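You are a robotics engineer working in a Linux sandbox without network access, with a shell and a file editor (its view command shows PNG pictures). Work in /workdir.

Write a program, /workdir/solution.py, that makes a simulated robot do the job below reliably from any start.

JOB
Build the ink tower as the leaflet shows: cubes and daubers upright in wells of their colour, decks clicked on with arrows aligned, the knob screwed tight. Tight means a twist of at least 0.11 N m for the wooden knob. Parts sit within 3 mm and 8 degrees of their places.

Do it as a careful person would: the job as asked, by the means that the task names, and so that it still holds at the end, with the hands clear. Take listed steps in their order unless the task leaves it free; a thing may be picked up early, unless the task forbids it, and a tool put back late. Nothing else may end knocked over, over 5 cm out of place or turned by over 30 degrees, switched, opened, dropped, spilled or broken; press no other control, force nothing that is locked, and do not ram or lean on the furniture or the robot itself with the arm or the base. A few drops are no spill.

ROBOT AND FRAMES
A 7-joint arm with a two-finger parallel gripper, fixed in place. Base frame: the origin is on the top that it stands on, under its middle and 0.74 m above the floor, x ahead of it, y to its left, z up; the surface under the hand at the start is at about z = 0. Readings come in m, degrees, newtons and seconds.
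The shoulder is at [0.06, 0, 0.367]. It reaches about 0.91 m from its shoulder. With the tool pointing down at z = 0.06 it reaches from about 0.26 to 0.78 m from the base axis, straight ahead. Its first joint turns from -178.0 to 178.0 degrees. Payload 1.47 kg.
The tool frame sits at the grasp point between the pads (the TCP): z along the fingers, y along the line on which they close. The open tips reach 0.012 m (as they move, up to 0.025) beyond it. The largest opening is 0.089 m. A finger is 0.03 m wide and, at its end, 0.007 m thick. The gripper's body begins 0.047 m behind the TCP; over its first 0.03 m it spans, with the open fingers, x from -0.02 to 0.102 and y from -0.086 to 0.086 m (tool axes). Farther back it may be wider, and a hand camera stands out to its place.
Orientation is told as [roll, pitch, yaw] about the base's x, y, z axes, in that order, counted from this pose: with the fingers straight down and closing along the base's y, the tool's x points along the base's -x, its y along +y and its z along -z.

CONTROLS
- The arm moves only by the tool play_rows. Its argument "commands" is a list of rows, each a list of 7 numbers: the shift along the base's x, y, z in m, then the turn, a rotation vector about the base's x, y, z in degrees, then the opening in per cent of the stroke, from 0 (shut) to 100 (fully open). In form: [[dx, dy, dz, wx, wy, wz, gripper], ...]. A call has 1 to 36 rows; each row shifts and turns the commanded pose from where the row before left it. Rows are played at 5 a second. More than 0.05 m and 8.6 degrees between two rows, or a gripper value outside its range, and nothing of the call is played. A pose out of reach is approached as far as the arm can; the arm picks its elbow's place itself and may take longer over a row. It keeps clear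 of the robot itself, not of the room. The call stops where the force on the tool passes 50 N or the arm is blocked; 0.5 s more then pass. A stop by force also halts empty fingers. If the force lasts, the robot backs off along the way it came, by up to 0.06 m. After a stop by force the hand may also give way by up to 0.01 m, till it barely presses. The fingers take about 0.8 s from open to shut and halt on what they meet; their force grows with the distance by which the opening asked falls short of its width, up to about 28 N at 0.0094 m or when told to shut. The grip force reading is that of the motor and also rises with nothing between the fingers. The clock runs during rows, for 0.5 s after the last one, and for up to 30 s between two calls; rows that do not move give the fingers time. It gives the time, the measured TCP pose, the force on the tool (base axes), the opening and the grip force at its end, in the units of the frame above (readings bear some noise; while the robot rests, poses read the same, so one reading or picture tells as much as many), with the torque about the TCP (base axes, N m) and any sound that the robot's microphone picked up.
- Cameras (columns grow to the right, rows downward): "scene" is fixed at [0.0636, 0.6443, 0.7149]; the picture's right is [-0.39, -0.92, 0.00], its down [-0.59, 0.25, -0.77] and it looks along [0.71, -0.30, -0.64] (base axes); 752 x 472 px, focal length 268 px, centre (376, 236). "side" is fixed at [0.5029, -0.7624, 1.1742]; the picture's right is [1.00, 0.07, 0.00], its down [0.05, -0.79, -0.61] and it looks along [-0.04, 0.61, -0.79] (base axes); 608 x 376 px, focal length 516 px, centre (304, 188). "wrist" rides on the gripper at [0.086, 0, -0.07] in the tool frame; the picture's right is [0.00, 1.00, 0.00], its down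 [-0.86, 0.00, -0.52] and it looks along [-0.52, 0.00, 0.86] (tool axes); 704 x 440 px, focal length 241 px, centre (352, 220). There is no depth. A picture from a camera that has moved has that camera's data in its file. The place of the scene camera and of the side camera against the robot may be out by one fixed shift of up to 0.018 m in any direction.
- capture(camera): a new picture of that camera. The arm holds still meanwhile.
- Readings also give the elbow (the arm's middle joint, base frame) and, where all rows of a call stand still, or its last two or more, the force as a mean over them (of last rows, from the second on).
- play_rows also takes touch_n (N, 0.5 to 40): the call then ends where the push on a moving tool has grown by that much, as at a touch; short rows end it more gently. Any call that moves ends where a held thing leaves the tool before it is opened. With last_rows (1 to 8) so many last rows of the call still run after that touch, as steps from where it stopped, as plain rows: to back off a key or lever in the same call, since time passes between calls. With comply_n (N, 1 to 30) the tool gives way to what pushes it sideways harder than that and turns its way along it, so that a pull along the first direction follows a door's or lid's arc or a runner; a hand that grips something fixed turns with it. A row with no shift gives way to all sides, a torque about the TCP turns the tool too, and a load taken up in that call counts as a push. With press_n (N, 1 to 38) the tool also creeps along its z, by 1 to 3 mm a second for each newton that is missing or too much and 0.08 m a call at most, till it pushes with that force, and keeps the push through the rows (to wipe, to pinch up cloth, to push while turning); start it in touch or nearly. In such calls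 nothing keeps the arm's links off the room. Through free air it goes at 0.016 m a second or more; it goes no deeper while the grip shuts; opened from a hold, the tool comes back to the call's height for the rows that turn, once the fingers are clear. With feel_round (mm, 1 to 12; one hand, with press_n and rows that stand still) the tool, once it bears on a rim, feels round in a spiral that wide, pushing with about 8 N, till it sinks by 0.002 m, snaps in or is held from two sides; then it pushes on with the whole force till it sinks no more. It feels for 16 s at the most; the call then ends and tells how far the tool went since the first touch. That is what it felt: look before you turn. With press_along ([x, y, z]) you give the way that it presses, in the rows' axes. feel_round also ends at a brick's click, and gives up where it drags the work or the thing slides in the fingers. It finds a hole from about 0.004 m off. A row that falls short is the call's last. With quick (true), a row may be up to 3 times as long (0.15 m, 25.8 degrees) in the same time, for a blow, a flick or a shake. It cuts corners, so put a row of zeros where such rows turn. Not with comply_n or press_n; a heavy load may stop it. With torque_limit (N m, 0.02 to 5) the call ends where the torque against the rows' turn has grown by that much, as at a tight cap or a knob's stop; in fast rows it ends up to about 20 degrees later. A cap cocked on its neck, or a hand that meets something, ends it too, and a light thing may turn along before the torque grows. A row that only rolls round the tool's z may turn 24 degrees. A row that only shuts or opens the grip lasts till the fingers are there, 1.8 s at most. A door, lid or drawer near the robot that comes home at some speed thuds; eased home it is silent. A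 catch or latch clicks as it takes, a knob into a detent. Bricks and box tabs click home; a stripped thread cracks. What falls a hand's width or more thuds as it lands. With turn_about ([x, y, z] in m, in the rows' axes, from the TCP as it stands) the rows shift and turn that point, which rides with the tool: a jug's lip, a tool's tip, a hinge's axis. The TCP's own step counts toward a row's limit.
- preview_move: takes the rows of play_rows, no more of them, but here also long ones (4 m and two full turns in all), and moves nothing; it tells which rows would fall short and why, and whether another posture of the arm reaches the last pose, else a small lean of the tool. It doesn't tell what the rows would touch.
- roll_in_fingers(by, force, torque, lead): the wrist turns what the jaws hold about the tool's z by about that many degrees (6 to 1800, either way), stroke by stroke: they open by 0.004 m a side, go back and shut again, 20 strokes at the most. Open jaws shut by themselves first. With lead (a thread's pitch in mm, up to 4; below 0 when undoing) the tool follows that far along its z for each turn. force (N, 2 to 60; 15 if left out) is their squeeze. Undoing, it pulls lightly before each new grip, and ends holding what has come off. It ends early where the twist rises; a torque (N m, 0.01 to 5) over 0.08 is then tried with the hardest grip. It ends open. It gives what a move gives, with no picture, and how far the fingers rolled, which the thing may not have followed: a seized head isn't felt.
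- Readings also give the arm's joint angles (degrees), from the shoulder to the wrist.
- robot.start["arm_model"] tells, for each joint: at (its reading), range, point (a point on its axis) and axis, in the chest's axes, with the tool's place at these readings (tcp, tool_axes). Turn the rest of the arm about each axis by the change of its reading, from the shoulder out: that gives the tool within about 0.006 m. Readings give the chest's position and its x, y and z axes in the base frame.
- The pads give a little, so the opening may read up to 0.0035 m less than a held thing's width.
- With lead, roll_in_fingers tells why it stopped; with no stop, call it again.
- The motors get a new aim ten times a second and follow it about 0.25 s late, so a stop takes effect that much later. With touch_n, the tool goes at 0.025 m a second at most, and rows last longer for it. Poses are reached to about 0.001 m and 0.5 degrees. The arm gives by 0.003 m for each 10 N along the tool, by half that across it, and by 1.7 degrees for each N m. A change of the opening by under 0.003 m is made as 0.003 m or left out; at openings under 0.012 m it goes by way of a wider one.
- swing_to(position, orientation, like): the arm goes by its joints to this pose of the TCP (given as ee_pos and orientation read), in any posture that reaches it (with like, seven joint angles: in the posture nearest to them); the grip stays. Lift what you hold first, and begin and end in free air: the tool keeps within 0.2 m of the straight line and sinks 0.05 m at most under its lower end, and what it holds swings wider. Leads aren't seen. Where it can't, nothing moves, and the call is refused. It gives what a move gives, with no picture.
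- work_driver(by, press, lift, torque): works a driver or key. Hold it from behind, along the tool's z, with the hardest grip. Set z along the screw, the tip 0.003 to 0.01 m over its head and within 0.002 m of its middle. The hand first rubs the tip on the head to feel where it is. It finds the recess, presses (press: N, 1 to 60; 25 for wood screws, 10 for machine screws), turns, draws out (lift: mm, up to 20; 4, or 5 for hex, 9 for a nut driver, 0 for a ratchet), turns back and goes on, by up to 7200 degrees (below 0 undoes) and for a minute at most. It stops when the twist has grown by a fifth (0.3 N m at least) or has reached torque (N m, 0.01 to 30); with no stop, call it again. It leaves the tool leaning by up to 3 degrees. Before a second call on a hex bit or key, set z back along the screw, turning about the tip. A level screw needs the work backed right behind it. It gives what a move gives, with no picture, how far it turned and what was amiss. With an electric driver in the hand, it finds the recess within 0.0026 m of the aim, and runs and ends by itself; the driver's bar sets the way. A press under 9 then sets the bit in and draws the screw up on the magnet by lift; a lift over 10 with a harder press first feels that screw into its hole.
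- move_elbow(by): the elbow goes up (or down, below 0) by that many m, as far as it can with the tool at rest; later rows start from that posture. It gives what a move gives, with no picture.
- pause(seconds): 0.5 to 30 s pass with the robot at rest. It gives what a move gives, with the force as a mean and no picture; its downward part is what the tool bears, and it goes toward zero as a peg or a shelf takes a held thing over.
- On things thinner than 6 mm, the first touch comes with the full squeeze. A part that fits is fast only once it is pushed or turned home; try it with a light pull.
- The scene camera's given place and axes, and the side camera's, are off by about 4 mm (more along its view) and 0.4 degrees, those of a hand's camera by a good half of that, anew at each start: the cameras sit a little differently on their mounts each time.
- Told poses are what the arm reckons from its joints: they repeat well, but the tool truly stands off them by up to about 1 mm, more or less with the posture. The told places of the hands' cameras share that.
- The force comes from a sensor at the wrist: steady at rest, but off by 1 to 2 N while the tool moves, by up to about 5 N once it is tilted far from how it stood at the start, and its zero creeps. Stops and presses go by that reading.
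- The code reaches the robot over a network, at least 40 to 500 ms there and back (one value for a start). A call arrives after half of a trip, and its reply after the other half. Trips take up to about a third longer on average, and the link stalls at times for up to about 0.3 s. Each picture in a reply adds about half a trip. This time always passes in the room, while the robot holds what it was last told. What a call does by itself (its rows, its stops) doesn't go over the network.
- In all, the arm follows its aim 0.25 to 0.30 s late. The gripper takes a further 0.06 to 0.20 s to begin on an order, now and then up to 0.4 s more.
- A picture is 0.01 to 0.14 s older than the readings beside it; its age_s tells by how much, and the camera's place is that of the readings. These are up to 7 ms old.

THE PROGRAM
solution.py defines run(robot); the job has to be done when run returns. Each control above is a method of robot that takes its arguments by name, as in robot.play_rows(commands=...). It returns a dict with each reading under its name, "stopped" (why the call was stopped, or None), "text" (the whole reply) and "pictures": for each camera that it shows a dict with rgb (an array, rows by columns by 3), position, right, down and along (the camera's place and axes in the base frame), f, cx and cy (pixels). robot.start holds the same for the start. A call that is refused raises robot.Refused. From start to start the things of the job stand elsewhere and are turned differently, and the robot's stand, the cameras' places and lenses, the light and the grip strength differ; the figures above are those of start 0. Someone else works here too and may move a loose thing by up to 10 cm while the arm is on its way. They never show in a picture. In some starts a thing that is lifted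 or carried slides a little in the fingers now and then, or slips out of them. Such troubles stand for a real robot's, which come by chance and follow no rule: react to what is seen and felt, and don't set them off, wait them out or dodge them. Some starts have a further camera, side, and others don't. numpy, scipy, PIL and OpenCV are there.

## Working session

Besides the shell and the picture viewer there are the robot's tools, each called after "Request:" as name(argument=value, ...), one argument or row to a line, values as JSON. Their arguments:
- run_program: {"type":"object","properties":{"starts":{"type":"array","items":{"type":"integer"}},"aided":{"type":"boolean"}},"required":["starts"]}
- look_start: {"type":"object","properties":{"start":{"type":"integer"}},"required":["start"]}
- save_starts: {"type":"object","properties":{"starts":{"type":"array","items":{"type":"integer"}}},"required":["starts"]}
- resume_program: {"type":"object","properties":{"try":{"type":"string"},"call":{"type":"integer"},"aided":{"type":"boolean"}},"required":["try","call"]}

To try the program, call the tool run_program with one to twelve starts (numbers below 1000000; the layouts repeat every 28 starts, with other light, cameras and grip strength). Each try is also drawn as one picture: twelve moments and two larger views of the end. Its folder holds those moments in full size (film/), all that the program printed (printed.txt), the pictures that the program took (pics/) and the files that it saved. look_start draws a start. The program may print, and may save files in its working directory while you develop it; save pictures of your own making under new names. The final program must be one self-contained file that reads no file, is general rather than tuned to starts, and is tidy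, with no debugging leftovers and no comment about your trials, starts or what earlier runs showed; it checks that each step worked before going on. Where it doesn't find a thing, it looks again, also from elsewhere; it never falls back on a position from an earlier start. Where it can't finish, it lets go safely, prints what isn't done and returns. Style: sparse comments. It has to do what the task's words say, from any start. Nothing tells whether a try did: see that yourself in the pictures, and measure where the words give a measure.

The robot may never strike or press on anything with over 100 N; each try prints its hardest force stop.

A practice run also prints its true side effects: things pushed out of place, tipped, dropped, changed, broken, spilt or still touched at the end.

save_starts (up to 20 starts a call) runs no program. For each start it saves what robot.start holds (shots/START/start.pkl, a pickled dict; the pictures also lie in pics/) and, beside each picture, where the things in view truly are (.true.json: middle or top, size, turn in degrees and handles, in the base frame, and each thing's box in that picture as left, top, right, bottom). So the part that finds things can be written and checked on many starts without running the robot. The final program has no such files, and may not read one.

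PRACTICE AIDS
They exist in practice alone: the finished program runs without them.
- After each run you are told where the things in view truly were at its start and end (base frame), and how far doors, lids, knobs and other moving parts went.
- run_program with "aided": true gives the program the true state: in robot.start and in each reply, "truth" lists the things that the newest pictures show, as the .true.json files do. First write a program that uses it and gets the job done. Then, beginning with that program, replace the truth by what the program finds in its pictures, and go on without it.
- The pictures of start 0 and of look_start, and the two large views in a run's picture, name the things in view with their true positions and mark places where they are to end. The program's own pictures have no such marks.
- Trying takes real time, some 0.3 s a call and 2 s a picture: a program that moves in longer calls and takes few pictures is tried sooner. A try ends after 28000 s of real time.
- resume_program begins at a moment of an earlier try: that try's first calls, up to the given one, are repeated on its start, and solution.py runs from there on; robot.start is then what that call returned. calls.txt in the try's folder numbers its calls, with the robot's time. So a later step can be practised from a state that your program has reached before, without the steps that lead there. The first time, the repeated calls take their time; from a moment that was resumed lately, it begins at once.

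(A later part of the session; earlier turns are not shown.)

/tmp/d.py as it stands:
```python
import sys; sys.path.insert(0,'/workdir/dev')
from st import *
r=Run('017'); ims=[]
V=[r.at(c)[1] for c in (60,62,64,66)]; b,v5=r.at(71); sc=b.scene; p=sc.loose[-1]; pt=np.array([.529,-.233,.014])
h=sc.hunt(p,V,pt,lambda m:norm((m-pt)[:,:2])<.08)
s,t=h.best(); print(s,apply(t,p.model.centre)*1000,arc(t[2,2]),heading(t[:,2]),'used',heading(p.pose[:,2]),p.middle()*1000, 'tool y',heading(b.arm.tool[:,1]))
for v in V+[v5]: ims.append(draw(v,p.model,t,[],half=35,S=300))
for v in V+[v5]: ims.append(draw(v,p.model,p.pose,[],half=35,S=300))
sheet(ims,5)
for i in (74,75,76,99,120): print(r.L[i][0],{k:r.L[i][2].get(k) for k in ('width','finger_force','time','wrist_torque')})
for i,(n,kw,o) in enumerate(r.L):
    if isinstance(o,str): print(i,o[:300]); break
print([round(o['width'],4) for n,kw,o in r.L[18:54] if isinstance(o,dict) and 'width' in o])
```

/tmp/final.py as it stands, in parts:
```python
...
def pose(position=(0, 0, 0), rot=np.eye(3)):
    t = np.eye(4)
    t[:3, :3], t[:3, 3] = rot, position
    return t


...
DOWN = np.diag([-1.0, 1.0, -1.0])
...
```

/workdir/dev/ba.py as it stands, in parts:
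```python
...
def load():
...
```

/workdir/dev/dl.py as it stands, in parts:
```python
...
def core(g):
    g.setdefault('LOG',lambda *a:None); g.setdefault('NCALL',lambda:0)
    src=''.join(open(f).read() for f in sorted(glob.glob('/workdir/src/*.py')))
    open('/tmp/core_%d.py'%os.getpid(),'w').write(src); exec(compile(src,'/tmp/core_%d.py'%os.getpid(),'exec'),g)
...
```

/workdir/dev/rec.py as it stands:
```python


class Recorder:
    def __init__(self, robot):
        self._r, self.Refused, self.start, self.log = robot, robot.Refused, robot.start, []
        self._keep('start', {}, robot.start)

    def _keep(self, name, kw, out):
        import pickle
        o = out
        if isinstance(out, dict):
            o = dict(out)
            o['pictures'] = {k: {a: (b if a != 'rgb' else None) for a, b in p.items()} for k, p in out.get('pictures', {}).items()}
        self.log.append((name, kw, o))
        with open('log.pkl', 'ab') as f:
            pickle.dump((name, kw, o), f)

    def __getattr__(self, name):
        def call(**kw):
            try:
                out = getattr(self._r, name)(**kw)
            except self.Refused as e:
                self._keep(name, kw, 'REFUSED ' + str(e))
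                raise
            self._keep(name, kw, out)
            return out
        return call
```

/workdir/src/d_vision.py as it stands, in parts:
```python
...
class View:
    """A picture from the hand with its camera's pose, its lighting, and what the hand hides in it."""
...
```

```bash
cd /workdir/dev; export OMP_NUM_THREADS=1 OPENBLAS_NUM_THREADS=1; cat > cams.py <<'EOF'
from dl import *; core(globals())
rows={}; ims={}
def add(key,p,tool):
    v=View(p,tool); rgb=v.rgb; g=rgb.mean(-1); free=v.free>0.99
    lap=cv2.Laplacian(g,cv2.CV_32F); flat=(g<245)&(g>100)
    noise=np.median(abs(lap[flat])); edge=np.percentile(np.hypot(cv2.Sobel(g,5,1,0),cv2.Sobel(g,5,0,1))[330:],99.5)/np.percentile(g[330:],90)
    rows[key]=((rgb.max(-1)>252)[free].mean(),np.median(g[free]),v.balance[0]/v.balance[2],v.balance[1],noise,edge,p['f']); ims[key]=rgb[...,::-1].astype('u1')
def toolof(o): return pose(o['ee_pos'],Rotation.from_euler('xyz',o['orientation'],degrees=True).as_matrix()@DOWN)
for d in glob.glob('/workdir/shots/*'):
    s=pickle.load(open(d+'/start.pkl','rb')); add(os.path.basename(d),s['pictures']['wrist'],toolof(s))
for d in glob.glob('/workdir/runs/02[0-4]_*'):
    with open(d+'/log.pkl','rb') as f: o=pickle.load(f)[2]
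    p=o['pictures']['wrist']; p['rgb']=cv2.imread(sorted(glob.glob(d+'/pics/*wrist.png'),key=lambda f:int(os.path.basename(f).split('_')[0]))[0])[...,::-1]
    add('R'+d.split('start')[-1],p,toolof(o))
K=list(rows); A=np.array([rows[k] for k in K])
for j,n in enumerate('clip median r/b g noise sharp f'.split()):
    o=np.argsort(A[:,j]); print(n,'low',[(K[i],round(A[i,j],2)) for i in o[:5]],'high',[(K[i],round(A[i,j],2)) for i in o[::-1][:7]])
print('R71',np.array(rows['R71']))
pickle.dump(ims,open('/tmp/ims.pkl','wb'))
EOF
python cams.py | sed 's/np.float64//g'
```

```text
clip low [('278', (0.0)), ('9', (0.0)), ('18', (0.0)), ('15', (0.0)), ('16', (0.0))] high [('R71', (0.82)), ('239', (0.74)), ('R104', (0.69)), ('0', (0.59)), ('216', (0.55)), ('200', (0.53)), ('215', (0.53))]
median low [('274', (143.33)), ('R113', (151.0)), ('R62', (154.33)), ('278', (157.67)), ('252', (159.67))] high [('R71', (242.67)), ('R104', (232.33)), ('239', (229.0)), ('216', (228.67)), ('0', (228.67)), ('235', (228.0)), ('208', (226.33))]
r/b low [('212', (0.9)), ('R107', (0.91)), ('205', (0.92)), ('R72', (0.92)), ('R64', (0.93))] high [('261', (1.16)), ('200', (1.14)), ('16', (1.13)), ('211', (1.13)), ('R119', (1.12)), ('219', (1.12)), ('228', (1.11))]
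g low [('226', (0.97)), ('261', (0.98)), ('R114', (0.98)), ('27', (0.98)), ('18', (0.98))] high [('248', (1.02)), ('236', (1.01)), ('211', (1.01)), ('R108', (1.01)), ('23', (1.01)), ('233', (1.01)), ('212', (1.01))]
noise low [('215', (1.33)), ('261', (1.67)), ('17', (1.67)), ('250', (1.67)), ('207', (1.67))] high [('5', (5.67)), ('274', (5.33)), ('R64', (5.33)), ('237', (5.33)), ('R102', (5.33)), ('245', (5.33)), ('266', (5.0))]
sharp low [('21', (1.84)), ('207', (1.87)), ('224', (1.94)), ('247', (1.94)), ('R72', (1.95))] high [('204', (4.07)), ('218', (3.67)), ('256', (3.62)), ('257', (3.61)), ('19', (3.55)), ('238', (3.5)), ('243', (3.46))]
f low [('219', (241.1)), ('3', (241.1)), ('256', (241.1)), ('248', (241.1)), ('251', (241.1))] high [('R61', (241.1)), ('R71', (241.1)), ('R63', (241.1)), ('R100', (241.1)), ('R62', (241.1)), ('R102', (241.1)), ('R115', (241.1))]
R71 [  0.82 242.67   1.     0.99   2.67   2.77 241.1 ]
```

```bash
cd /workdir; ls; ls dev src; wc -l src/*.py solution.py; cat dev/build.sh
```

```text
crop.py
dev
dump.py
exlib.py
kin0.py
lay.png
lay.py
m.png
m1.png
mont.py
mp.py
pics
runs
shots
solution.py
src
start0
dev:
ba.py
brief.sh
build.sh
cams.py
col.py
dl.py
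ed.py
geo.py
good_dev_023.py
h1.py
h2.py
h3.py
ink1.py
ink2.py
ink3.py
ink4.py
k1.py
k2.py
k3.py
p1.py
p1.sh
p2.py
p3.py
p4.py
q1.py
q2.py
q3.py
q4.py
q5.py
rec.py
rect.py
rect2.py
replay.py
resume.sh
resume_state.pkl
s1.py
show.py
st.py
t1.py
t2.py
tail.py
u1.py
u2.py
u3.py
u4.py
u5.py
u6.py
u7.py
u8.py
v1.py
v2.py
v3.py
v4.py
x1.py
x2.py
x3.py
x_common.py

src:
a_head.py
b_arm.py
c_models.py
d_vision.py
e_scene.py
f_motion.py
g_job.py
    85 src/a_head.py
   109 src/b_arm.py
   167 src/c_models.py
   370 src/d_vision.py
   301 src/e_scene.py
   414 src/f_motion.py
   680 src/g_job.py
  2195 solution.py
  4321 total
#!/bin/bash
# dev/build.sh dev|final [extra.py]
cd /workdir
if [ "$1" = final ]; then cat src/*.py | grep -v '#D$' > solution.py; else cat src/*.py dev/rec.py $2 dev/tail.py > solution.py; fi
python -c "import ast;ast.parse(open('solution.py').read())"; wc -l solution.py
```

Request:
run_program(
  starts=[71,239,216,200,274,261,212,207,224,278],
)

```text
start 71: the program ran to its end; ended at 1097 s after 506 calls; force stops 0; side effects: none; picture: runs/029_start71/film.png
truly, at the start (base frame, m): tower base middle [0.312, 0.368, 0.03], turned 177.0 degrees; sealed pink cube middle [0.295, 0.587, 0.011], turned -126.0 degrees; sealed orange cube middle [0.37, 0.21, 0.011], turned -86.0 degrees; sealed red cube middle [0.388, 0.734, 0.011], turned 161.0 degrees; sealed purple cube middle [0.489, 0.693, 0.011], turned -4.0 degrees; sealed yellow cube middle [0.205, 0.741, 0.011], turned -14.0 degrees; sealed green cube middle [0.506, 0.125, 0.011], turned 27.0 degrees; sealed teal cube middle [0.203, 0.405, 0.011], turned 90.0 degrees; sealed blue cube middle [0.233, -0.033, 0.011], turned 144.0 degrees; pink dauber middle [0.255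, 0.082, 0.02], turned -149.0 degrees; red dauber middle [0.316, 0.518, 0.02], turned 45.0 degrees; green dauber middle [0.383, 0.162, 0.02], turned -150.0 degrees; blue dauber middle [0.246, 0.529, 0.02], turned -172.0 degrees; cube deck middle [0.428, 0.5, 0.025], turned -90.0 degrees; dauber deck middle [0.069, 0.3, 0.033], turned 101.0 degrees; wooden knob middle [0.204, 0.468, 0.015], turned 145.0 degrees
truly, at the end (base frame, m): tower base middle [0.312, 0.368, 0.03], turned 177.0 degrees; sealed pink cube middle [0.343, 0.395, 0.026], turned -3.0 degrees; sealed orange cube middle [0.285, 0.399, 0.026], turned -93.0 degrees; sealed red cube middle [0.282, 0.341, 0.026], turned 177.0 degrees; sealed purple cube middle [0.34, 0.338, 0.026], turned 177.0 degrees; sealed yellow cube middle [0.342, 0.396, 0.067], turned 177.0 degrees; sealed green cube middle [0.285, 0.398, 0.067], turned -3.0 degrees; sealed teal cube middle [0.282, 0.341, 0.067], turned -3.0 degrees; sealed blue cube middle [0.34, 0.338, 0.067], turned -93.0 degrees; pink dauber middle [0.342, 0.396, 0.117], turned 27.0 degrees; red dauber middle [0.285, 0.399, 0.117], turned 162.0 degrees; green dauber middle [0.282, 0.341, 0.117], turned -63.0 degrees; blue dauber middle [0.339, 0.338, 0.117], turned 163.0 degrees; cube deck middle [0.312, 0.368, 0.076], turned 177.0 degrees; dauber deck middle [0.312, 0.368, 0.125], turned 177.0 degrees; wooden knob middle [0.312, 0.368, 0.164], turned 112.0 degrees
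Trouble: the blue dauber does not go into its place
The tower is built and its knob is tight.

start 239: the program ran to its end; ended at 1043 s after 444 calls; force stops 0; side effects: none; picture: runs/029_start239/film.png
truly, at the start (base frame, m): tower base middle [0.312, 0.368, 0.03], turned 177.0 degrees; sealed pink cube middle [0.295, 0.587, 0.011], turned -126.0 degrees; sealed orange cube middle [0.369, 0.21, 0.011], turned -86.0 degrees; sealed red cube middle [0.388, 0.734, 0.011], turned 161.0 degrees; sealed purple cube middle [0.489, 0.693, 0.011], turned -4.0 degrees; sealed yellow cube middle [0.205, 0.741, 0.011], turned -14.0 degrees; sealed green cube middle [0.506, 0.125, 0.011], turned 27.0 degrees; sealed teal cube middle [0.202, 0.405, 0.011], turned 90.0 degrees; sealed blue cube middle [0.233, -0.033, 0.011], turned 144.0 degrees; pink dauber middle [0.255, 0.082, 0.02], turned -149.0 degrees; red dauber middle [0.316, 0.518, 0.02], turned 45.0 degrees; green dauber middle [0.383, 0.162, 0.02], turned -150.0 degrees; blue dauber middle [0.246, 0.529, 0.02], turned -172.0 degrees; cube deck middle [0.428, 0.5, 0.025], turned -90.0 degrees; dauber deck middle [0.069, 0.3, 0.033], turned 101.0 degrees; wooden knob middle [0.204, 0.468, 0.015], turned 145.0 degrees
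truly, at the end (base frame, m): tower base middle [0.312, 0.368, 0.03], turned 177.0 degrees; sealed pink cube middle [0.343, 0.396, 0.026], turned 177.0 degrees; sealed orange cube middle [0.285, 0.399, 0.026], turned -93.0 degrees; sealed red cube middle [0.281, 0.341, 0.026], turned 177.0 degrees; sealed purple cube middle [0.339, 0.338, 0.026], turned 177.0 degrees; sealed yellow cube middle [0.342, 0.395, 0.067], turned 177.0 degrees; sealed green cube middle [0.285, 0.399, 0.067], turned -3.0 degrees; sealed teal cube middle [0.281, 0.341, 0.067], turned -3.0 degrees; sealed blue cube middle [0.339, 0.338, 0.067], turned -93.0 degrees; pink dauber middle [0.342, 0.396, 0.117], turned -2.0 degrees; red dauber middle [0.285, 0.399, 0.117], turned 163.0 degrees; green dauber middle [0.282, 0.341, 0.117], turned -63.0 degrees; blue dauber middle [0.339, 0.338, 0.117], turned -84.0 degrees; cube deck middle [0.312, 0.368, 0.076], turned 177.0 degrees; dauber deck middle [0.312, 0.368, 0.125], turned 177.0 degrees; wooden knob middle [0.312, 0.368, 0.164], turned 113.0 degrees
Trouble: the views of the tower base disagree
The tower is built and its knob is tight.

start 216: the program ran to its end; ended at 1020 s after 461 calls; force stops 0; side effects: none; picture: runs/029_start216/film.png
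truly, at the start (base frame, m): tower base middle [0.337, 0.094, 0.03], turned -128.0 degrees; sealed pink cube middle [0.435, -0.036, 0.011], turned -119.0 degrees; sealed orange cube middle [0.051, -0.253, 0.011], turned -99.0 degrees; sealed red cube middle [0.804, 0.304, 0.011], turned 110.0 degrees; sealed purple cube middle [0.738, 0.113, 0.011], turned -39.0 degrees; sealed yellow cube middle [0.718, 0.303, 0.011], turned -27.0 degrees; sealed green cube middle [0.151, -0.211, 0.011], turned -137.0 degrees; sealed teal cube middle [0.479, 0.009, 0.011], turned 55.0 degrees; sealed blue cube middle [0.286, -0.169, 0.011], turned -14.0 degrees; pink dauber middle [0.393, -0.069, 0.02], turned -28.0 degrees; red dauber middle [0.769, 0.232, 0.02], turned -125.0 degrees; green dauber middle [0.171, -0.012, 0.02], turned -109.0 degrees; blue dauber middle [0.562, 0.301, 0.02], turned -150.0 degrees; cube deck middle [0.566, 0.099, 0.025], turned -120.0 degrees; dauber deck middle [0.394, -0.334, 0.033], turned -17.0 degrees; wooden knob middle [0.484, 0.155, 0.015], turned -122.0 degrees
truly, at the end (base frame, m): tower base middle [0.337, 0.094, 0.03], turned -128.0 degrees; sealed pink cube middle [0.333, 0.134, 0.026], turned -38.0 degrees; sealed orange cube middle [0.297, 0.088, 0.026], turned 52.0 degrees; sealed red cube middle [0.343, 0.053, 0.026], turned -128.0 degrees; sealed purple cube middle [0.378, 0.099, 0.026], turned -38.0 degrees; sealed yellow cube middle [0.332, 0.135, 0.067], turned 142.0 degrees; sealed green cube middle [0.297, 0.088, 0.067], turned -128.0 degrees; sealed teal cube middle [0.342, 0.053, 0.067], turned -128.0 degrees; sealed blue cube middle [0.378, 0.099, 0.067], turned 52.0 degrees; pink dauber middle [0.333, 0.134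, 0.117], turned -126.0 degrees; red dauber middle [0.297, 0.089, 0.117], turned -103.0 degrees; green dauber middle [0.343, 0.053, 0.117], turned -27.0 degrees; blue dauber middle [0.378, 0.099, 0.117], turned -68.0 degrees; cube deck middle [0.337, 0.094, 0.076], turned -128.0 degrees; dauber deck middle [0.337, 0.094, 0.125], turned -128.0 degrees; wooden knob middle [0.337, 0.094, 0.164], turned -131.0 degrees
Trouble: the fingers did not get a proper hold of the dauber deck
The tower is built and its knob is tight.

start 200: the program ran to its end; ended at 989 s after 429 calls; force stops 0; side effects: none; picture: runs/029_start200/film.png
truly, at the start (base frame, m): tower base middle [0.153, -0.217, 0.03], turned 137.0 degrees; sealed pink cube middle [0.409, -0.229, 0.011], turned -48.0 degrees; sealed orange cube middle [0.09, -0.468, 0.011], turned 74.0 degrees; sealed red cube middle [0.305, 0.124, 0.011], turned 79.0 degrees; sealed purple cube middle [0.277, -0.301, 0.011], turned 9.0 degrees; sealed yellow cube middle [0.216, 0.089, 0.011], turned -68.0 degrees; sealed green cube middle [0.151, -0.428, 0.011], turned 97.0 degrees; sealed teal cube middle [0.203, 0.036, 0.011], turned 89.0 degrees; sealed blue cube middle [0.256, -0.637, 0.011], turned 99.0 degrees; pink dauber middle [0.213, -0.395, 0.02], turned -63.0 degrees; red dauber middle [0.238, -0.083, 0.02], turned -175.0 degrees; green dauber middle [0.393, -0.54, 0.02], turned 61.0 degrees; blue dauber middle [0.222, 0.167, 0.02], turned -110.0 degrees; cube deck middle [0.335, -0.422, 0.025], turned 75.0 degrees; dauber deck middle [0.502, -0.507, 0.033], turned -42.0 degrees; wooden knob middle [0.329, -0.072, 0.015], turned 0.0 degrees
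truly, at the end (base frame, m): tower base middle [0.151, -0.27, 0.03], turned 137.0 degrees; sealed pink cube middle [0.192, -0.269, 0.026], turned -43.0 degrees; sealed orange cube middle [0.149, -0.229, 0.026], turned 137.0 degrees; sealed red cube middle [0.11, -0.271, 0.026], turned 136.0 degrees; sealed purple cube middle [0.152, -0.311, 0.026], turned -43.0 degrees; sealed yellow cube middle [0.192, -0.269, 0.067], turned 137.0 degrees; sealed green cube middle [0.15, -0.229, 0.067], turned 137.0 degrees; sealed teal cube middle [0.11, -0.271, 0.067], turned 137.0 degrees; sealed blue cube middle [0.153, -0.31, 0.067], turned 137.0 degrees; pink dauber middle [0.191, -0.269, 0.117], turned 75.0 degrees; red dauber middle [0.15, -0.229, 0.117], turned 142.0 degrees; green dauber middle [0.11, -0.271, 0.117], turned 107.0 degrees; blue dauber middle [0.153, -0.31, 0.117], turned -93.0 degrees; cube deck middle [0.151, -0.27, 0.076], turned 137.0 degrees; dauber deck middle [0.151, -0.27, 0.125], turned 137.0 degrees; wooden knob middle [0.151, -0.27, 0.164], turned -43.0 degrees
The tower is built and its knob is tight.

start 274: the program ran to its end; ended at 873 s after 436 calls; force stops 0; side effects: none; picture: runs/029_start274/film.png
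truly, at the start (base frame, m): tower base middle [0.385, 0.122, 0.03], turned -57.0 degrees; sealed pink cube middle [0.373, -0.016, 0.011], turned 30.0 degrees; sealed orange cube middle [0.149, -0.335, 0.011], turned 59.0 degrees; sealed red cube middle [0.726, 0.282, 0.011], turned 124.0 degrees; sealed purple cube middle [0.743, 0.058, 0.011], turned 1.0 degrees; sealed yellow cube middle [0.532, 0.201, 0.011], turned 28.0 degrees; sealed green cube middle [0.274, 0.086, 0.011], turned -127.0 degrees; sealed teal cube middle [0.82, 0.007, 0.011], turned -85.0 degrees; sealed blue cube middle [0.185, -0.015, 0.011], turned -83.0 degrees; pink dauber middle [0.26, -0.276, 0.02], turned -52.0 degrees; red dauber middle [0.561, -0.07, 0.02], turned 111.0 degrees; green dauber middle [0.197, -0.38, 0.02], turned 60.0 degrees; blue dauber middle [0.52, 0.043, 0.02], turned -38.0 degrees; cube deck middle [0.628, 0.157, 0.025], turned -128.0 degrees; dauber deck middle [0.339, -0.165, 0.033], turned 134.0 degrees; wooden knob middle [0.328, -0.326, 0.015], turned 22.0 degrees
truly, at the end (base frame, m): tower base middle [0.388, 0.122, 0.03], turned -59.0 degrees; sealed pink cube middle [0.348, 0.132, 0.026], turned -149.0 degrees; sealed orange cube middle [0.379, 0.082, 0.026], turned 121.0 degrees; sealed red cube middle [0.427, 0.112, 0.026], turned -149.0 degrees; sealed purple cube middle [0.398, 0.162, 0.026], turned -58.0 degrees; sealed yellow cube middle [0.348, 0.132, 0.067], turned 31.0 degrees; sealed green cube middle [0.378, 0.082, 0.067], turned -149.0 degrees; sealed teal cube middle [0.428, 0.112, 0.067], turned -59.0 degrees; sealed blue cube middle [0.398, 0.162, 0.067], turned 121.0 degrees; pink dauber middle [0.348, 0.131, 0.117], turned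 -23.0 degrees; red dauber middle [0.378, 0.082, 0.117], turned 175.0 degrees; green dauber middle [0.427, 0.113, 0.117], turned -119.0 degrees; blue dauber middle [0.398, 0.161, 0.117], turned 144.0 degrees; cube deck middle [0.388, 0.122, 0.076], turned -59.0 degrees; dauber deck middle [0.388, 0.122, 0.125], turned -59.0 degrees; wooden knob middle [0.388, 0.122, 0.167], turned -41.0 degrees
Trouble: the arm fell short of its aim
Trouble: there is no clear way
Trouble: there is no clear way
Trouble: there is no clear way
Trouble: there is no clear way
Trouble: there is no clear way
Trouble: there is no clear way
Trouble: there is no clear way
Trouble: there is no clear way
Trouble: there is no clear way
Trouble: there is no clear way
Trouble: there is no clear way
Not done: knob

start 261: the program ran to its end; ended at 892 s after 425 calls; force stops 0; side effects: none; picture: runs/029_start261/film.png
truly, at the start (base frame, m): tower base middle [0.165, -0.345, 0.03], turned 3.0 degrees; sealed pink cube middle [0.347, -0.252, 0.011], turned 109.0 degrees; sealed orange cube middle [0.358, -0.739, 0.011], turned 71.0 degrees; sealed red cube middle [0.448, 0.146, 0.011], turned 58.0 degrees; sealed purple cube middle [0.371, -0.355, 0.011], turned 140.0 degrees; sealed yellow cube middle [0.456, 0.032, 0.011], turned -149.0 degrees; sealed green cube middle [0.432, -0.671, 0.011], turned -118.0 degrees; sealed teal cube middle [0.332, -0.083, 0.011], turned -133.0 degrees; sealed blue cube middle [0.516, -0.603, 0.011], turned 121.0 degrees; pink dauber middle [0.112, -0.448, 0.02], turned -159.0 degrees; red dauber middle [0.318, -0.03, 0.02], turned 63.0 degrees; green dauber middle [0.199, -0.474, 0.02], turned -26.0 degrees; blue dauber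 middle [0.349, -0.168, 0.02], turned 110.0 degrees; cube deck middle [0.245, -0.201, 0.025], turned 75.0 degrees; dauber deck middle [0.367, -0.57, 0.033], turned 101.0 degrees; wooden knob middle [0.263, -0.57, 0.015], turned -99.0 degrees
truly, at the end (base frame, m): tower base middle [0.165, -0.345, 0.03], turned 3.0 degrees; sealed pink cube middle [0.137, -0.376, 0.026], turned 93.0 degrees; sealed orange cube middle [0.196, -0.373, 0.026], turned -87.0 degrees; sealed red cube middle [0.193, -0.315, 0.026], turned -177.0 degrees; sealed purple cube middle [0.135, -0.318, 0.026], turned 93.0 degrees; sealed yellow cube middle [0.137, -0.376, 0.067], turned 93.0 degrees; sealed green cube middle [0.196, -0.372, 0.067], turned 3.0 degrees; sealed teal cube middle [0.193, -0.315, 0.067], turned 3.0 degrees; sealed blue cube middle [0.135, -0.318, 0.067], turned 93.0 degrees; pink dauber middle [0.138, -0.375, 0.117], turned -6.0 degrees; red dauber middle [0.195, -0.373, 0.117], turned 126.0 degrees; green dauber middle [0.192, -0.315, 0.117], turned -83.0 degrees; blue dauber middle [0.135, -0.318, 0.117], turned 142.0 degrees; cube deck middle [0.165, -0.345, 0.076], turned 3.0 degrees; dauber deck middle [0.165, -0.345, 0.125], turned 3.0 degrees; wooden knob middle [0.165, -0.345, 0.164], turned -96.0 degrees
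The tower is built and its knob is tight.

start 212: the program ran to its end; ended at 902 s after 437 calls; force stops 0; side effects: none; picture: runs/029_start212/film.png
truly, at the start (base frame, m): tower base middle [0.218, -0.227, 0.03], turned -83.0 degrees; sealed pink cube middle [0.338, 0.262, 0.011], turned 9.0 degrees; sealed orange cube middle [0.32, -0.435, 0.011], turned 176.0 degrees; sealed red cube middle [0.413, -0.005, 0.011], turned -123.0 degrees; sealed purple cube middle [0.416, 0.143, 0.011], turned 10.0 degrees; sealed yellow cube middle [0.345, 0.101, 0.011], turned -9.0 degrees; sealed green cube middle [0.364, -0.24, 0.011], turned 94.0 degrees; sealed teal cube middle [0.221, -0.071, 0.011], turned 85.0 degrees; sealed blue cube middle [0.277, -0.379, 0.011], turned -33.0 degrees; pink dauber middle [0.385, -0.526, 0.02], turned -21.0 degrees; red dauber middle [0.19, -0.019, 0.02], turned 178.0 degrees; green dauber middle [0.303, -0.544, 0.02], turned 174.0 degrees; blue dauber middle [0.275, 0.24, 0.02], turned 1.0 degrees; cube deck middle [0.374, -0.109, 0.025], turned -170.0 degrees; dauber deck middle [0.21, -0.649, 0.033], turned -127.0 degrees; wooden knob middle [0.184, -0.405, 0.015], turned -62.0 degrees
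truly, at the end (base frame, m): tower base middle [0.218, -0.228, 0.03], turned -83.0 degrees; sealed pink cube middle [0.186, -0.202, 0.026], turned 7.0 degrees; sealed orange cube middle [0.193, -0.26, 0.026], turned -173.0 degrees; sealed red cube middle [0.25, -0.253, 0.026], turned 7.0 degrees; sealed purple cube middle [0.243, -0.196, 0.026], turned -83.0 degrees; sealed yellow cube middle [0.186, -0.203, 0.067], turned 7.0 degrees; sealed green cube middle [0.193, -0.261, 0.067], turned 97.0 degrees; sealed teal cube middle [0.251, -0.253, 0.067], turned -83.0 degrees; sealed blue cube middle [0.243, -0.196, 0.067], turned 8.0 degrees; pink dauber middle [0.186, -0.203, 0.117], turned -134.0 degrees; red dauber middle [0.194, -0.26, 0.117], turned -145.0 degrees; green dauber middle [0.25, -0.253, 0.117], turned -56.0 degrees; blue dauber middle [0.243, -0.195, 0.117], turned -50.0 degrees; cube deck middle [0.218, -0.228, 0.076], turned -82.0 degrees; dauber deck middle [0.218, -0.228, 0.125], turned -83.0 degrees; wooden knob middle [0.218, -0.228, 0.164], turned 35.0 degrees
Trouble: the dauber deck slipped out of the fingers
The tower is built and its knob is tight.

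start 207: the program ran to its end; ended at 949 s after 439 calls; force stops 0; side effects: none; picture: runs/029_start207/film.png
truly, at the start (base frame, m): tower base middle [0.264, 0.118, 0.03], turned 37.0 degrees; sealed pink cube middle [0.628, 0.007, 0.011], turned 49.0 degrees; sealed orange cube middle [0.31, -0.035, 0.011], turned -33.0 degrees; sealed red cube middle [0.615, 0.305, 0.011], turned 54.0 degrees; sealed purple cube middle [0.491, -0.098, 0.011], turned 7.0 degrees; sealed yellow cube middle [0.712, 0.319, 0.011], turned 131.0 degrees; sealed green cube middle [0.21, -0.188, 0.011], turned -1.0 degrees; sealed teal cube middle [0.685, 0.087, 0.011], turned 166.0 degrees; sealed blue cube middle [0.207, -0.089, 0.011], turned 153.0 degrees; pink dauber middle [0.541, -0.047, 0.02], turned -123.0 degrees; red dauber middle [0.487, 0.065, 0.02], turned -57.0 degrees; green dauber middle [0.329, -0.312, 0.02], turned -124.0 degrees; blue dauber middle [0.787, 0.134, 0.02], turned 13.0 degrees; cube deck middle [0.495, 0.214, 0.025], turned -62.0 degrees; dauber deck middle [0.408, -0.167, 0.033], turned -59.0 degrees; wooden knob middle [0.564, 0.083, 0.015], turned -154.0 degrees
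truly, at the end (base frame, m): tower base middle [0.31, 0.131, 0.03], turned 37.0 degrees; sealed pink cube middle [0.305, 0.09, 0.026], turned 37.0 degrees; sealed orange cube middle [0.351, 0.125, 0.026], turned 37.0 degrees; sealed red cube middle [0.316, 0.171, 0.026], turned -143.0 degrees; sealed purple cube middle [0.27, 0.137, 0.026], turned 37.0 degrees; sealed yellow cube middle [0.304, 0.091, 0.067], turned -143.0 degrees; sealed green cube middle [0.35, 0.125, 0.067], turned 37.0 degrees; sealed teal cube middle [0.316, 0.172, 0.067], turned 36.0 degrees; sealed blue cube middle [0.27, 0.137, 0.067], turned 127.0 degrees; pink dauber middle [0.305, 0.091, 0.117], turned 34.0 degrees; red dauber middle [0.351, 0.125, 0.117], turned 40.0 degrees; green dauber middle [0.316, 0.171, 0.117], turned 66.0 degrees; blue dauber middle [0.27, 0.137, 0.117], turned 21.0 degrees; cube deck middle [0.31, 0.131, 0.076], turned 37.0 degrees; dauber deck middle [0.31, 0.131, 0.125], turned 37.0 degrees; wooden knob middle [0.31, 0.131, 0.164], turned -88.0 degrees
Trouble: the teal cube slipped out of the fingers
The tower is built and its knob is tight.

start 224: the program ran to its end; ended at 993 s after 420 calls; force stops 0; side effects: none; picture: runs/029_start224/film.png
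truly, at the start (base frame, m): tower base middle [0.36, -0.048, 0.03], turned -72.0 degrees; sealed pink cube middle [0.088, 0.313, 0.011], turned 74.0 degrees; sealed orange cube middle [0.612, -0.158, 0.011], turned -114.0 degrees; sealed red cube middle [0.372, 0.385, 0.011], turned 56.0 degrees; sealed purple cube middle [0.445, 0.164, 0.011], turned 68.0 degrees; sealed yellow cube middle [0.207, 0.031, 0.011], turned -1.0 degrees; sealed green cube middle [0.503, -0.151, 0.011], turned 56.0 degrees; sealed teal cube middle [0.195, 0.163, 0.011], turned -96.0 degrees; sealed blue cube middle [0.417, 0.092, 0.011], turned 105.0 degrees; pink dauber middle [0.526, -0.218, 0.02], turned -71.0 degrees; red dauber middle [0.239, 0.318, 0.02], turned 12.0 degrees; green dauber middle [0.714, -0.107, 0.02], turned -36.0 degrees; blue dauber middle [0.265, 0.358, 0.02], turned -9.0 degrees; cube deck middle [0.333, 0.214, 0.025], turned -139.0 degrees; dauber deck middle [0.509, 0.042, 0.033], turned 50.0 degrees; wooden knob middle [0.794, 0.005, 0.015], turned 100.0 degrees
truly, at the end (base frame, m): tower base middle [0.36, -0.048, 0.03], turned -72.0 degrees; sealed pink cube middle [0.324, -0.029, 0.026], turned 18.0 degrees; sealed orange cube middle [0.342, -0.085, 0.026], turned -72.0 degrees; sealed red cube middle [0.396, -0.067, 0.026], turned 108.0 degrees; sealed purple cube middle [0.378, -0.012, 0.026], turned 18.0 degrees; sealed yellow cube middle [0.324, -0.029, 0.067], turned -72.0 degrees; sealed green cube middle [0.342, -0.084, 0.067], turned 108.0 degrees; sealed teal cube middle [0.397, -0.067, 0.067], turned 108.0 degrees; sealed blue cube middle [0.379, -0.012, 0.067], turned 18.0 degrees; pink dauber middle [0.324, -0.03, 0.117], turned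 67.0 degrees; red dauber middle [0.342, -0.084, 0.117], turned 30.0 degrees; green dauber middle [0.396, -0.066, 0.117], turned 41.0 degrees; blue dauber middle [0.379, -0.012, 0.117], turned 38.0 degrees; cube deck middle [0.36, -0.048, 0.076], turned -72.0 degrees; dauber deck middle [0.36, -0.048, 0.125], turned -72.0 degrees; wooden knob middle [0.36, -0.048, 0.164], turned -93.0 degrees
The tower is built and its knob is tight.

start 278: the program ran to its end; ended at 922 s after 410 calls; force stops 0; side effects: none; picture: runs/029_start278/film.png
truly, at the start (base frame, m): tower base middle [0.03, -0.328, 0.03], turned 74.0 degrees; sealed pink cube middle [0.191, -0.355, 0.011], turned 162.0 degrees; sealed orange cube middle [0.237, -0.689, 0.011], turned -52.0 degrees; sealed red cube middle [0.257, -0.071, 0.011], turned -43.0 degrees; sealed purple cube middle [0.369, 0.143, 0.011], turned 154.0 degrees; sealed yellow cube middle [0.348, -0.233, 0.011], turned -142.0 degrees; sealed green cube middle [0.053, -0.611, 0.011], turned -6.0 degrees; sealed teal cube middle [0.179, 0.047, 0.011], turned 142.0 degrees; sealed blue cube middle [0.494, -0.648, 0.011], turned 133.0 degrees; pink dauber middle [0.376, -0.303, 0.02], turned -171.0 degrees; red dauber middle [0.314, -0.306, 0.02], turned -18.0 degrees; green dauber middle [0.341, -0.643, 0.02], turned -25.0 degrees; blue dauber middle [0.429, -0.111, 0.02], turned -153.0 degrees; cube deck middle [0.219, -0.179, 0.025], turned -71.0 degrees; dauber deck middle [0.27, -0.528, 0.033], turned -27.0 degrees; wooden knob middle [0.318, -0.368, 0.015], turned 162.0 degrees
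truly, at the end (base frame, m): tower base middle [0.03, -0.328, 0.03], turned 75.0 degrees; sealed pink cube middle [0.05, -0.364, 0.026], turned 165.0 degrees; sealed orange cube middle [0.065, -0.308, 0.026], turned -105.0 degrees; sealed red cube middle [0.01, -0.293, 0.026], turned -15.0 degrees; sealed purple cube middle [-0.006, -0.349, 0.026], turned 75.0 degrees; sealed yellow cube middle [0.05, -0.364, 0.067], turned 165.0 degrees; sealed green cube middle [0.065, -0.308, 0.067], turned -15.0 degrees; sealed teal cube middle [0.01, -0.293, 0.067], turned 75.0 degrees; sealed blue cube middle [-0.005, -0.348, 0.067], turned 165.0 degrees; pink dauber middle [0.049, -0.364, 0.117], turned -65.0 degrees; red dauber middle [0.065, -0.308, 0.117], turned -63.0 degrees; green dauber middle [0.01, -0.293, 0.117], turned 20.0 degrees; blue dauber middle [-0.005, -0.349, 0.117], turned 163.0 degrees; cube deck middle [0.03, -0.328, 0.076], turned 75.0 degrees; dauber deck middle [0.03, -0.328, 0.125], turned 75.0 degrees; wooden knob middle [0.03, -0.328, 0.164], turned 117.0 degrees
The tower is built and its knob is tight.
```

```bash
cd /workdir; cat dev/brief.sh; tail -60 runs/029_start274/my.txt | cut -c1-220; tail -40 runs/029_start274/calls.txt | cut -c1-220
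```

```text
#!/bin/bash
# unusual lines of a run's log
for r in "$@"; do echo "#### $r"; python - /workdir/runs/$r*/my.txt <<'P'
import sys,re
for f in sys.argv[1:]:
  cur=''; print('##',f.split('/')[-2])
  for l in open(f):
    l=l.rstrip(); n=[float(x) for x in re.findall(r'-?\d+\.?\d*',l)]; s=l.strip(); show=False
    if s.startswith('=='): cur=s[3:].split(' call')[0]; continue
    if s.startswith(('!!','hunt','glimpse','SLID','REFUSED','shift','felt','END','Trace','File','survey','calibrated','search','elbow','TRUE','DROP')) or 'Error' in s: show=True
    if s.startswith('pick') and n[0]>200: show=True
    if s.startswith('seat cost') and n[0]>180: show=True
    if s.startswith('tower [') and (max(map(abs,n[:2]))>1.5 or n[-1]<0.3): show=True
    if s.startswith('touched') and (n[2]>2.5 and 'knob' not in cur or max(map(abs,n[:2]))>1.3): show=True
    if s.startswith('verify') and (max(map(abs,n[:2]))>1.2 or n[-2]+.4*n[-1]<0.9): show=True
    if s.startswith('fast') and 'knob' not in cur: show=True
    if s.startswith('gripped') and max(map(abs,n[:2]))>2: show=True
    if show: print(cur[:12].ljust(12),s[:150])
P
done
   tower [-0.12  0.43 -0.18] z 0.65 yaw 0.12 share 0.90
      play [386.5 122.5 198.7] [ 0.08 -0.31 -0.27] 0.0295 [-0.2, -0.2, -1.0]   
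   aligned [-0.18 -0.05 11.96]
      play [385.6 122.3 193.6] [0. 0. 0.] 0.0295 [-0.8, -0.5, -0.1] {'touch_n': 4} stopped in row 4: the force on the tool changed by as much as was aske 
   touched [-1.08 -0.25  6.86] tool frame [-1.09  0.2 ]
      play [386.1 122.6 193.2] [-0.32 -0.21 -0.4 ] 0.0295 [-4.4, -2.9, 5.2] {'press_n': 5}  
      play [386.  122.5 193.2] [-0.42 -0.31 -0.4 ] 0.0295 [-0.8, -0.8, -0.6] {'press_n': 1.5}  
      play [386.  122.5 193.2] [0. 0. 0.] 0.0295 [-1.4, -1.2, -1.4] {'touch_n': 4} stopped in row 4: the force on the tool changed by as much as was aske 
   fast True
      play [386.6 122.8 193.6] [ 0.18 -0.01  0.4 ] 0.0372 [-0.4, -0.2, -0.7]   
      play [386.3 122.8 277.5] [-0.12 -0.01 -0.7 ] 0.0372 [-0.4, -0.4, -0.7]   
      swing [386.16 122.57 276.32] [-87.   0.] [ 21. -20.   0. 146.   0.  54. -72.] dq 2 734.2  
   tower [-0.16 -0.31  0.18] z 0.82 yaw -0.06 share 0.98
      play [385.5 122.  218.8] [-0.49 -0.26  0.3 ] 0.0444 [-0.4, -0.3, -0.5]   
      play [386.  122.2 192.1] [ 0.01 -0.06 -0.4 ] 0.0444 [-0.5, -0.4, -0.6] {'touch_n': 5}  
   rolled 480.0 None [-0.29  0.24  1.9 ] [-0.3, -0.3, -27.1] [  25.4   -9.3   -4.7  152.4   -2.    36.9 -130.6]
      play [386.2 121.7 188.8] [ 0.21 -0.56  0.3 ] 0.0439 [-0.4, -0.5, -1.0]   
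   rolled 480.0 None [ 0.21 -0.16 -1.3 ] [-0.6, -0.6, -146.8] [ 13.5  -8.4   7.  151.9   2.5  37.1 -14.7]
      play [385.7 121.9 188.9] [-0.29 -0.36  0.4 ] 0.0439 [-0.3, -0.3, -0.9]   
   rolled 200.0 the arm has no room for the strokes [ 0.41 -0.26 -0.3 ] [-0.1, -0.4, -14.2] [-57.4 -42.6  79.5 148.5  53.5  55.4 175.3]
   elbow [ 0.41 -0.26 -0.3 ] [-0.1, -0.4, -14.2] [-57.4 -42.6  79.5 148.5  53.5  55.4 175.3]
      play [386.5 121.9 188.2] [ 0.51 -0.36 -0.3 ] 0.0439 [-0.7, -0.1, -0.8]   
      play [386.1 122.1 188.2] [ 0.11 -0.16 -0.3 ] 0.0295 [0.5, -2.7, -0.8]   
      play [386.1 122.1 188.2] [ 0.11 -0.16 -0.3 ] 0.0295 [-0.1, -1.6, -0.8]   
   twist 0.02
      play [386.1 121.9 188.1] [ 0.11 -0.36 -0.4 ] 0.0295 [-0.2, -0.4, -0.6]   
   twist 0.02
      play [386.  121.8 188. ] [ 0.01 -0.46 -0.5 ] 0.0295 [-0.2, -0.2, -0.8]   
   twist 0.03
      play [385.7 121.5 188. ] [-0.29 -0.76 -0.5 ] 0.0295 [0.1, 0.1, -4.2]   
   twist 0.00
      play [385.7 121.7 187.9] [-0.29 -0.56 -0.6 ] 0.0295 [-1.3, -1.8, -1.9]   
   twist -0.01
      play [387.1 120.8 188. ] [ 1.11 -1.46 -0.5 ] 0.0295 [3.0, -0.6, -4.7]   
   twist -0.02
      play [387.1 120.7 188. ] [ 1.11 -1.56 -0.5 ] 0.0295 [2.8, -0.7, -4.3]   
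   twist -0.01
      play [387.1 120.6 188.1] [ 1.11 -1.66 -0.4 ] 0.0295 [2.1, 0.2, -4.3]   
   twist 0.02
      play [385.9 119.7 188.6] [-0.09 -2.56  0.1 ] 0.0295 [0.7, 2.5, -6.0]   
   twist 0.01
      play [385.9 119.5 188.7] [-0.09 -2.76  0.2 ] 0.0295 [0.9, 2.8, -4.2]   
   twist 0.02
      play [386.4 118.5 189.2] [ 0.41 -3.76  0.7 ] 0.0295 [0.7, 2.9, -5.9]   
      play [386.4 117.8 189.2] [ 0.41 -4.46  0.7 ] 0.0295 [0.7, 3.2, -6.0]   
!! TROUBLE the arm fell short of its aim call 434
      play [386.5 119.9 188.2] [ 0.1  2.1 -1. ] 0.0413 [-0.2, -0.2, -1.0]   
      play [386.3 116.1 260.8] [-0.59 -1.68  1.6 ] 0.0413 [-0.4, -0.3, -1.1] {'touch_n': 8}  
!! TROUBLE there is no clear way call 436
!! TROUBLE there is no clear way call 436
!! TROUBLE there is no clear way call 436
!! TROUBLE there is no clear way call 436
!! TROUBLE there is no clear way call 436
!! TROUBLE there is no clear way call 436
!! TROUBLE there is no clear way call 436
!! TROUBLE there is no clear way call 436
!! TROUBLE there is no clear way call 436
!! TROUBLE there is no clear way call 436
!! TROUBLE there is no clear way call 436
END real 1367 cpu 155 calls 436
397 701.1 s play_rows
398 703.0 s play_rows
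399 705.9 s swing_to
400 706.0 s capture
401 713.3 s play_rows
402 716.4 s play_rows
403 716.5 s capture
404 720.1 s play_rows
405 721.5 s play_rows
406 723.4 s play_rows
407 724.6 s play_rows
408 726.1 s play_rows
409 727.2 s play_rows
410 729.0 s play_rows
411 734.2 s swing_to
412 734.3 s capture
413 736.5 s play_rows
414 738.4 s play_rows
415 782.0 s roll_in_fingers
416 783.2 s play_rows
417 814.5 s roll_in_fingers
418 815.7 s play_rows
419 848.0 s roll_in_fingers
420 849.0 s move_elbow
421 850.2 s play_rows
422 851.5 s play_rows
423 852.7 s play_rows
424 854.0 s play_rows
425 856.0 s play_rows
426 857.3 s play_rows
427 858.5 s play_rows
428 859.8 s play_rows
429 860.6 s play_rows
430 861.9 s play_rows
431 863.1 s play_rows
432 864.4 s play_rows
433 865.7 s play_rows
434 866.5 s play_rows
435 868.6 s play_rows
436 872.9 s play_rows
```

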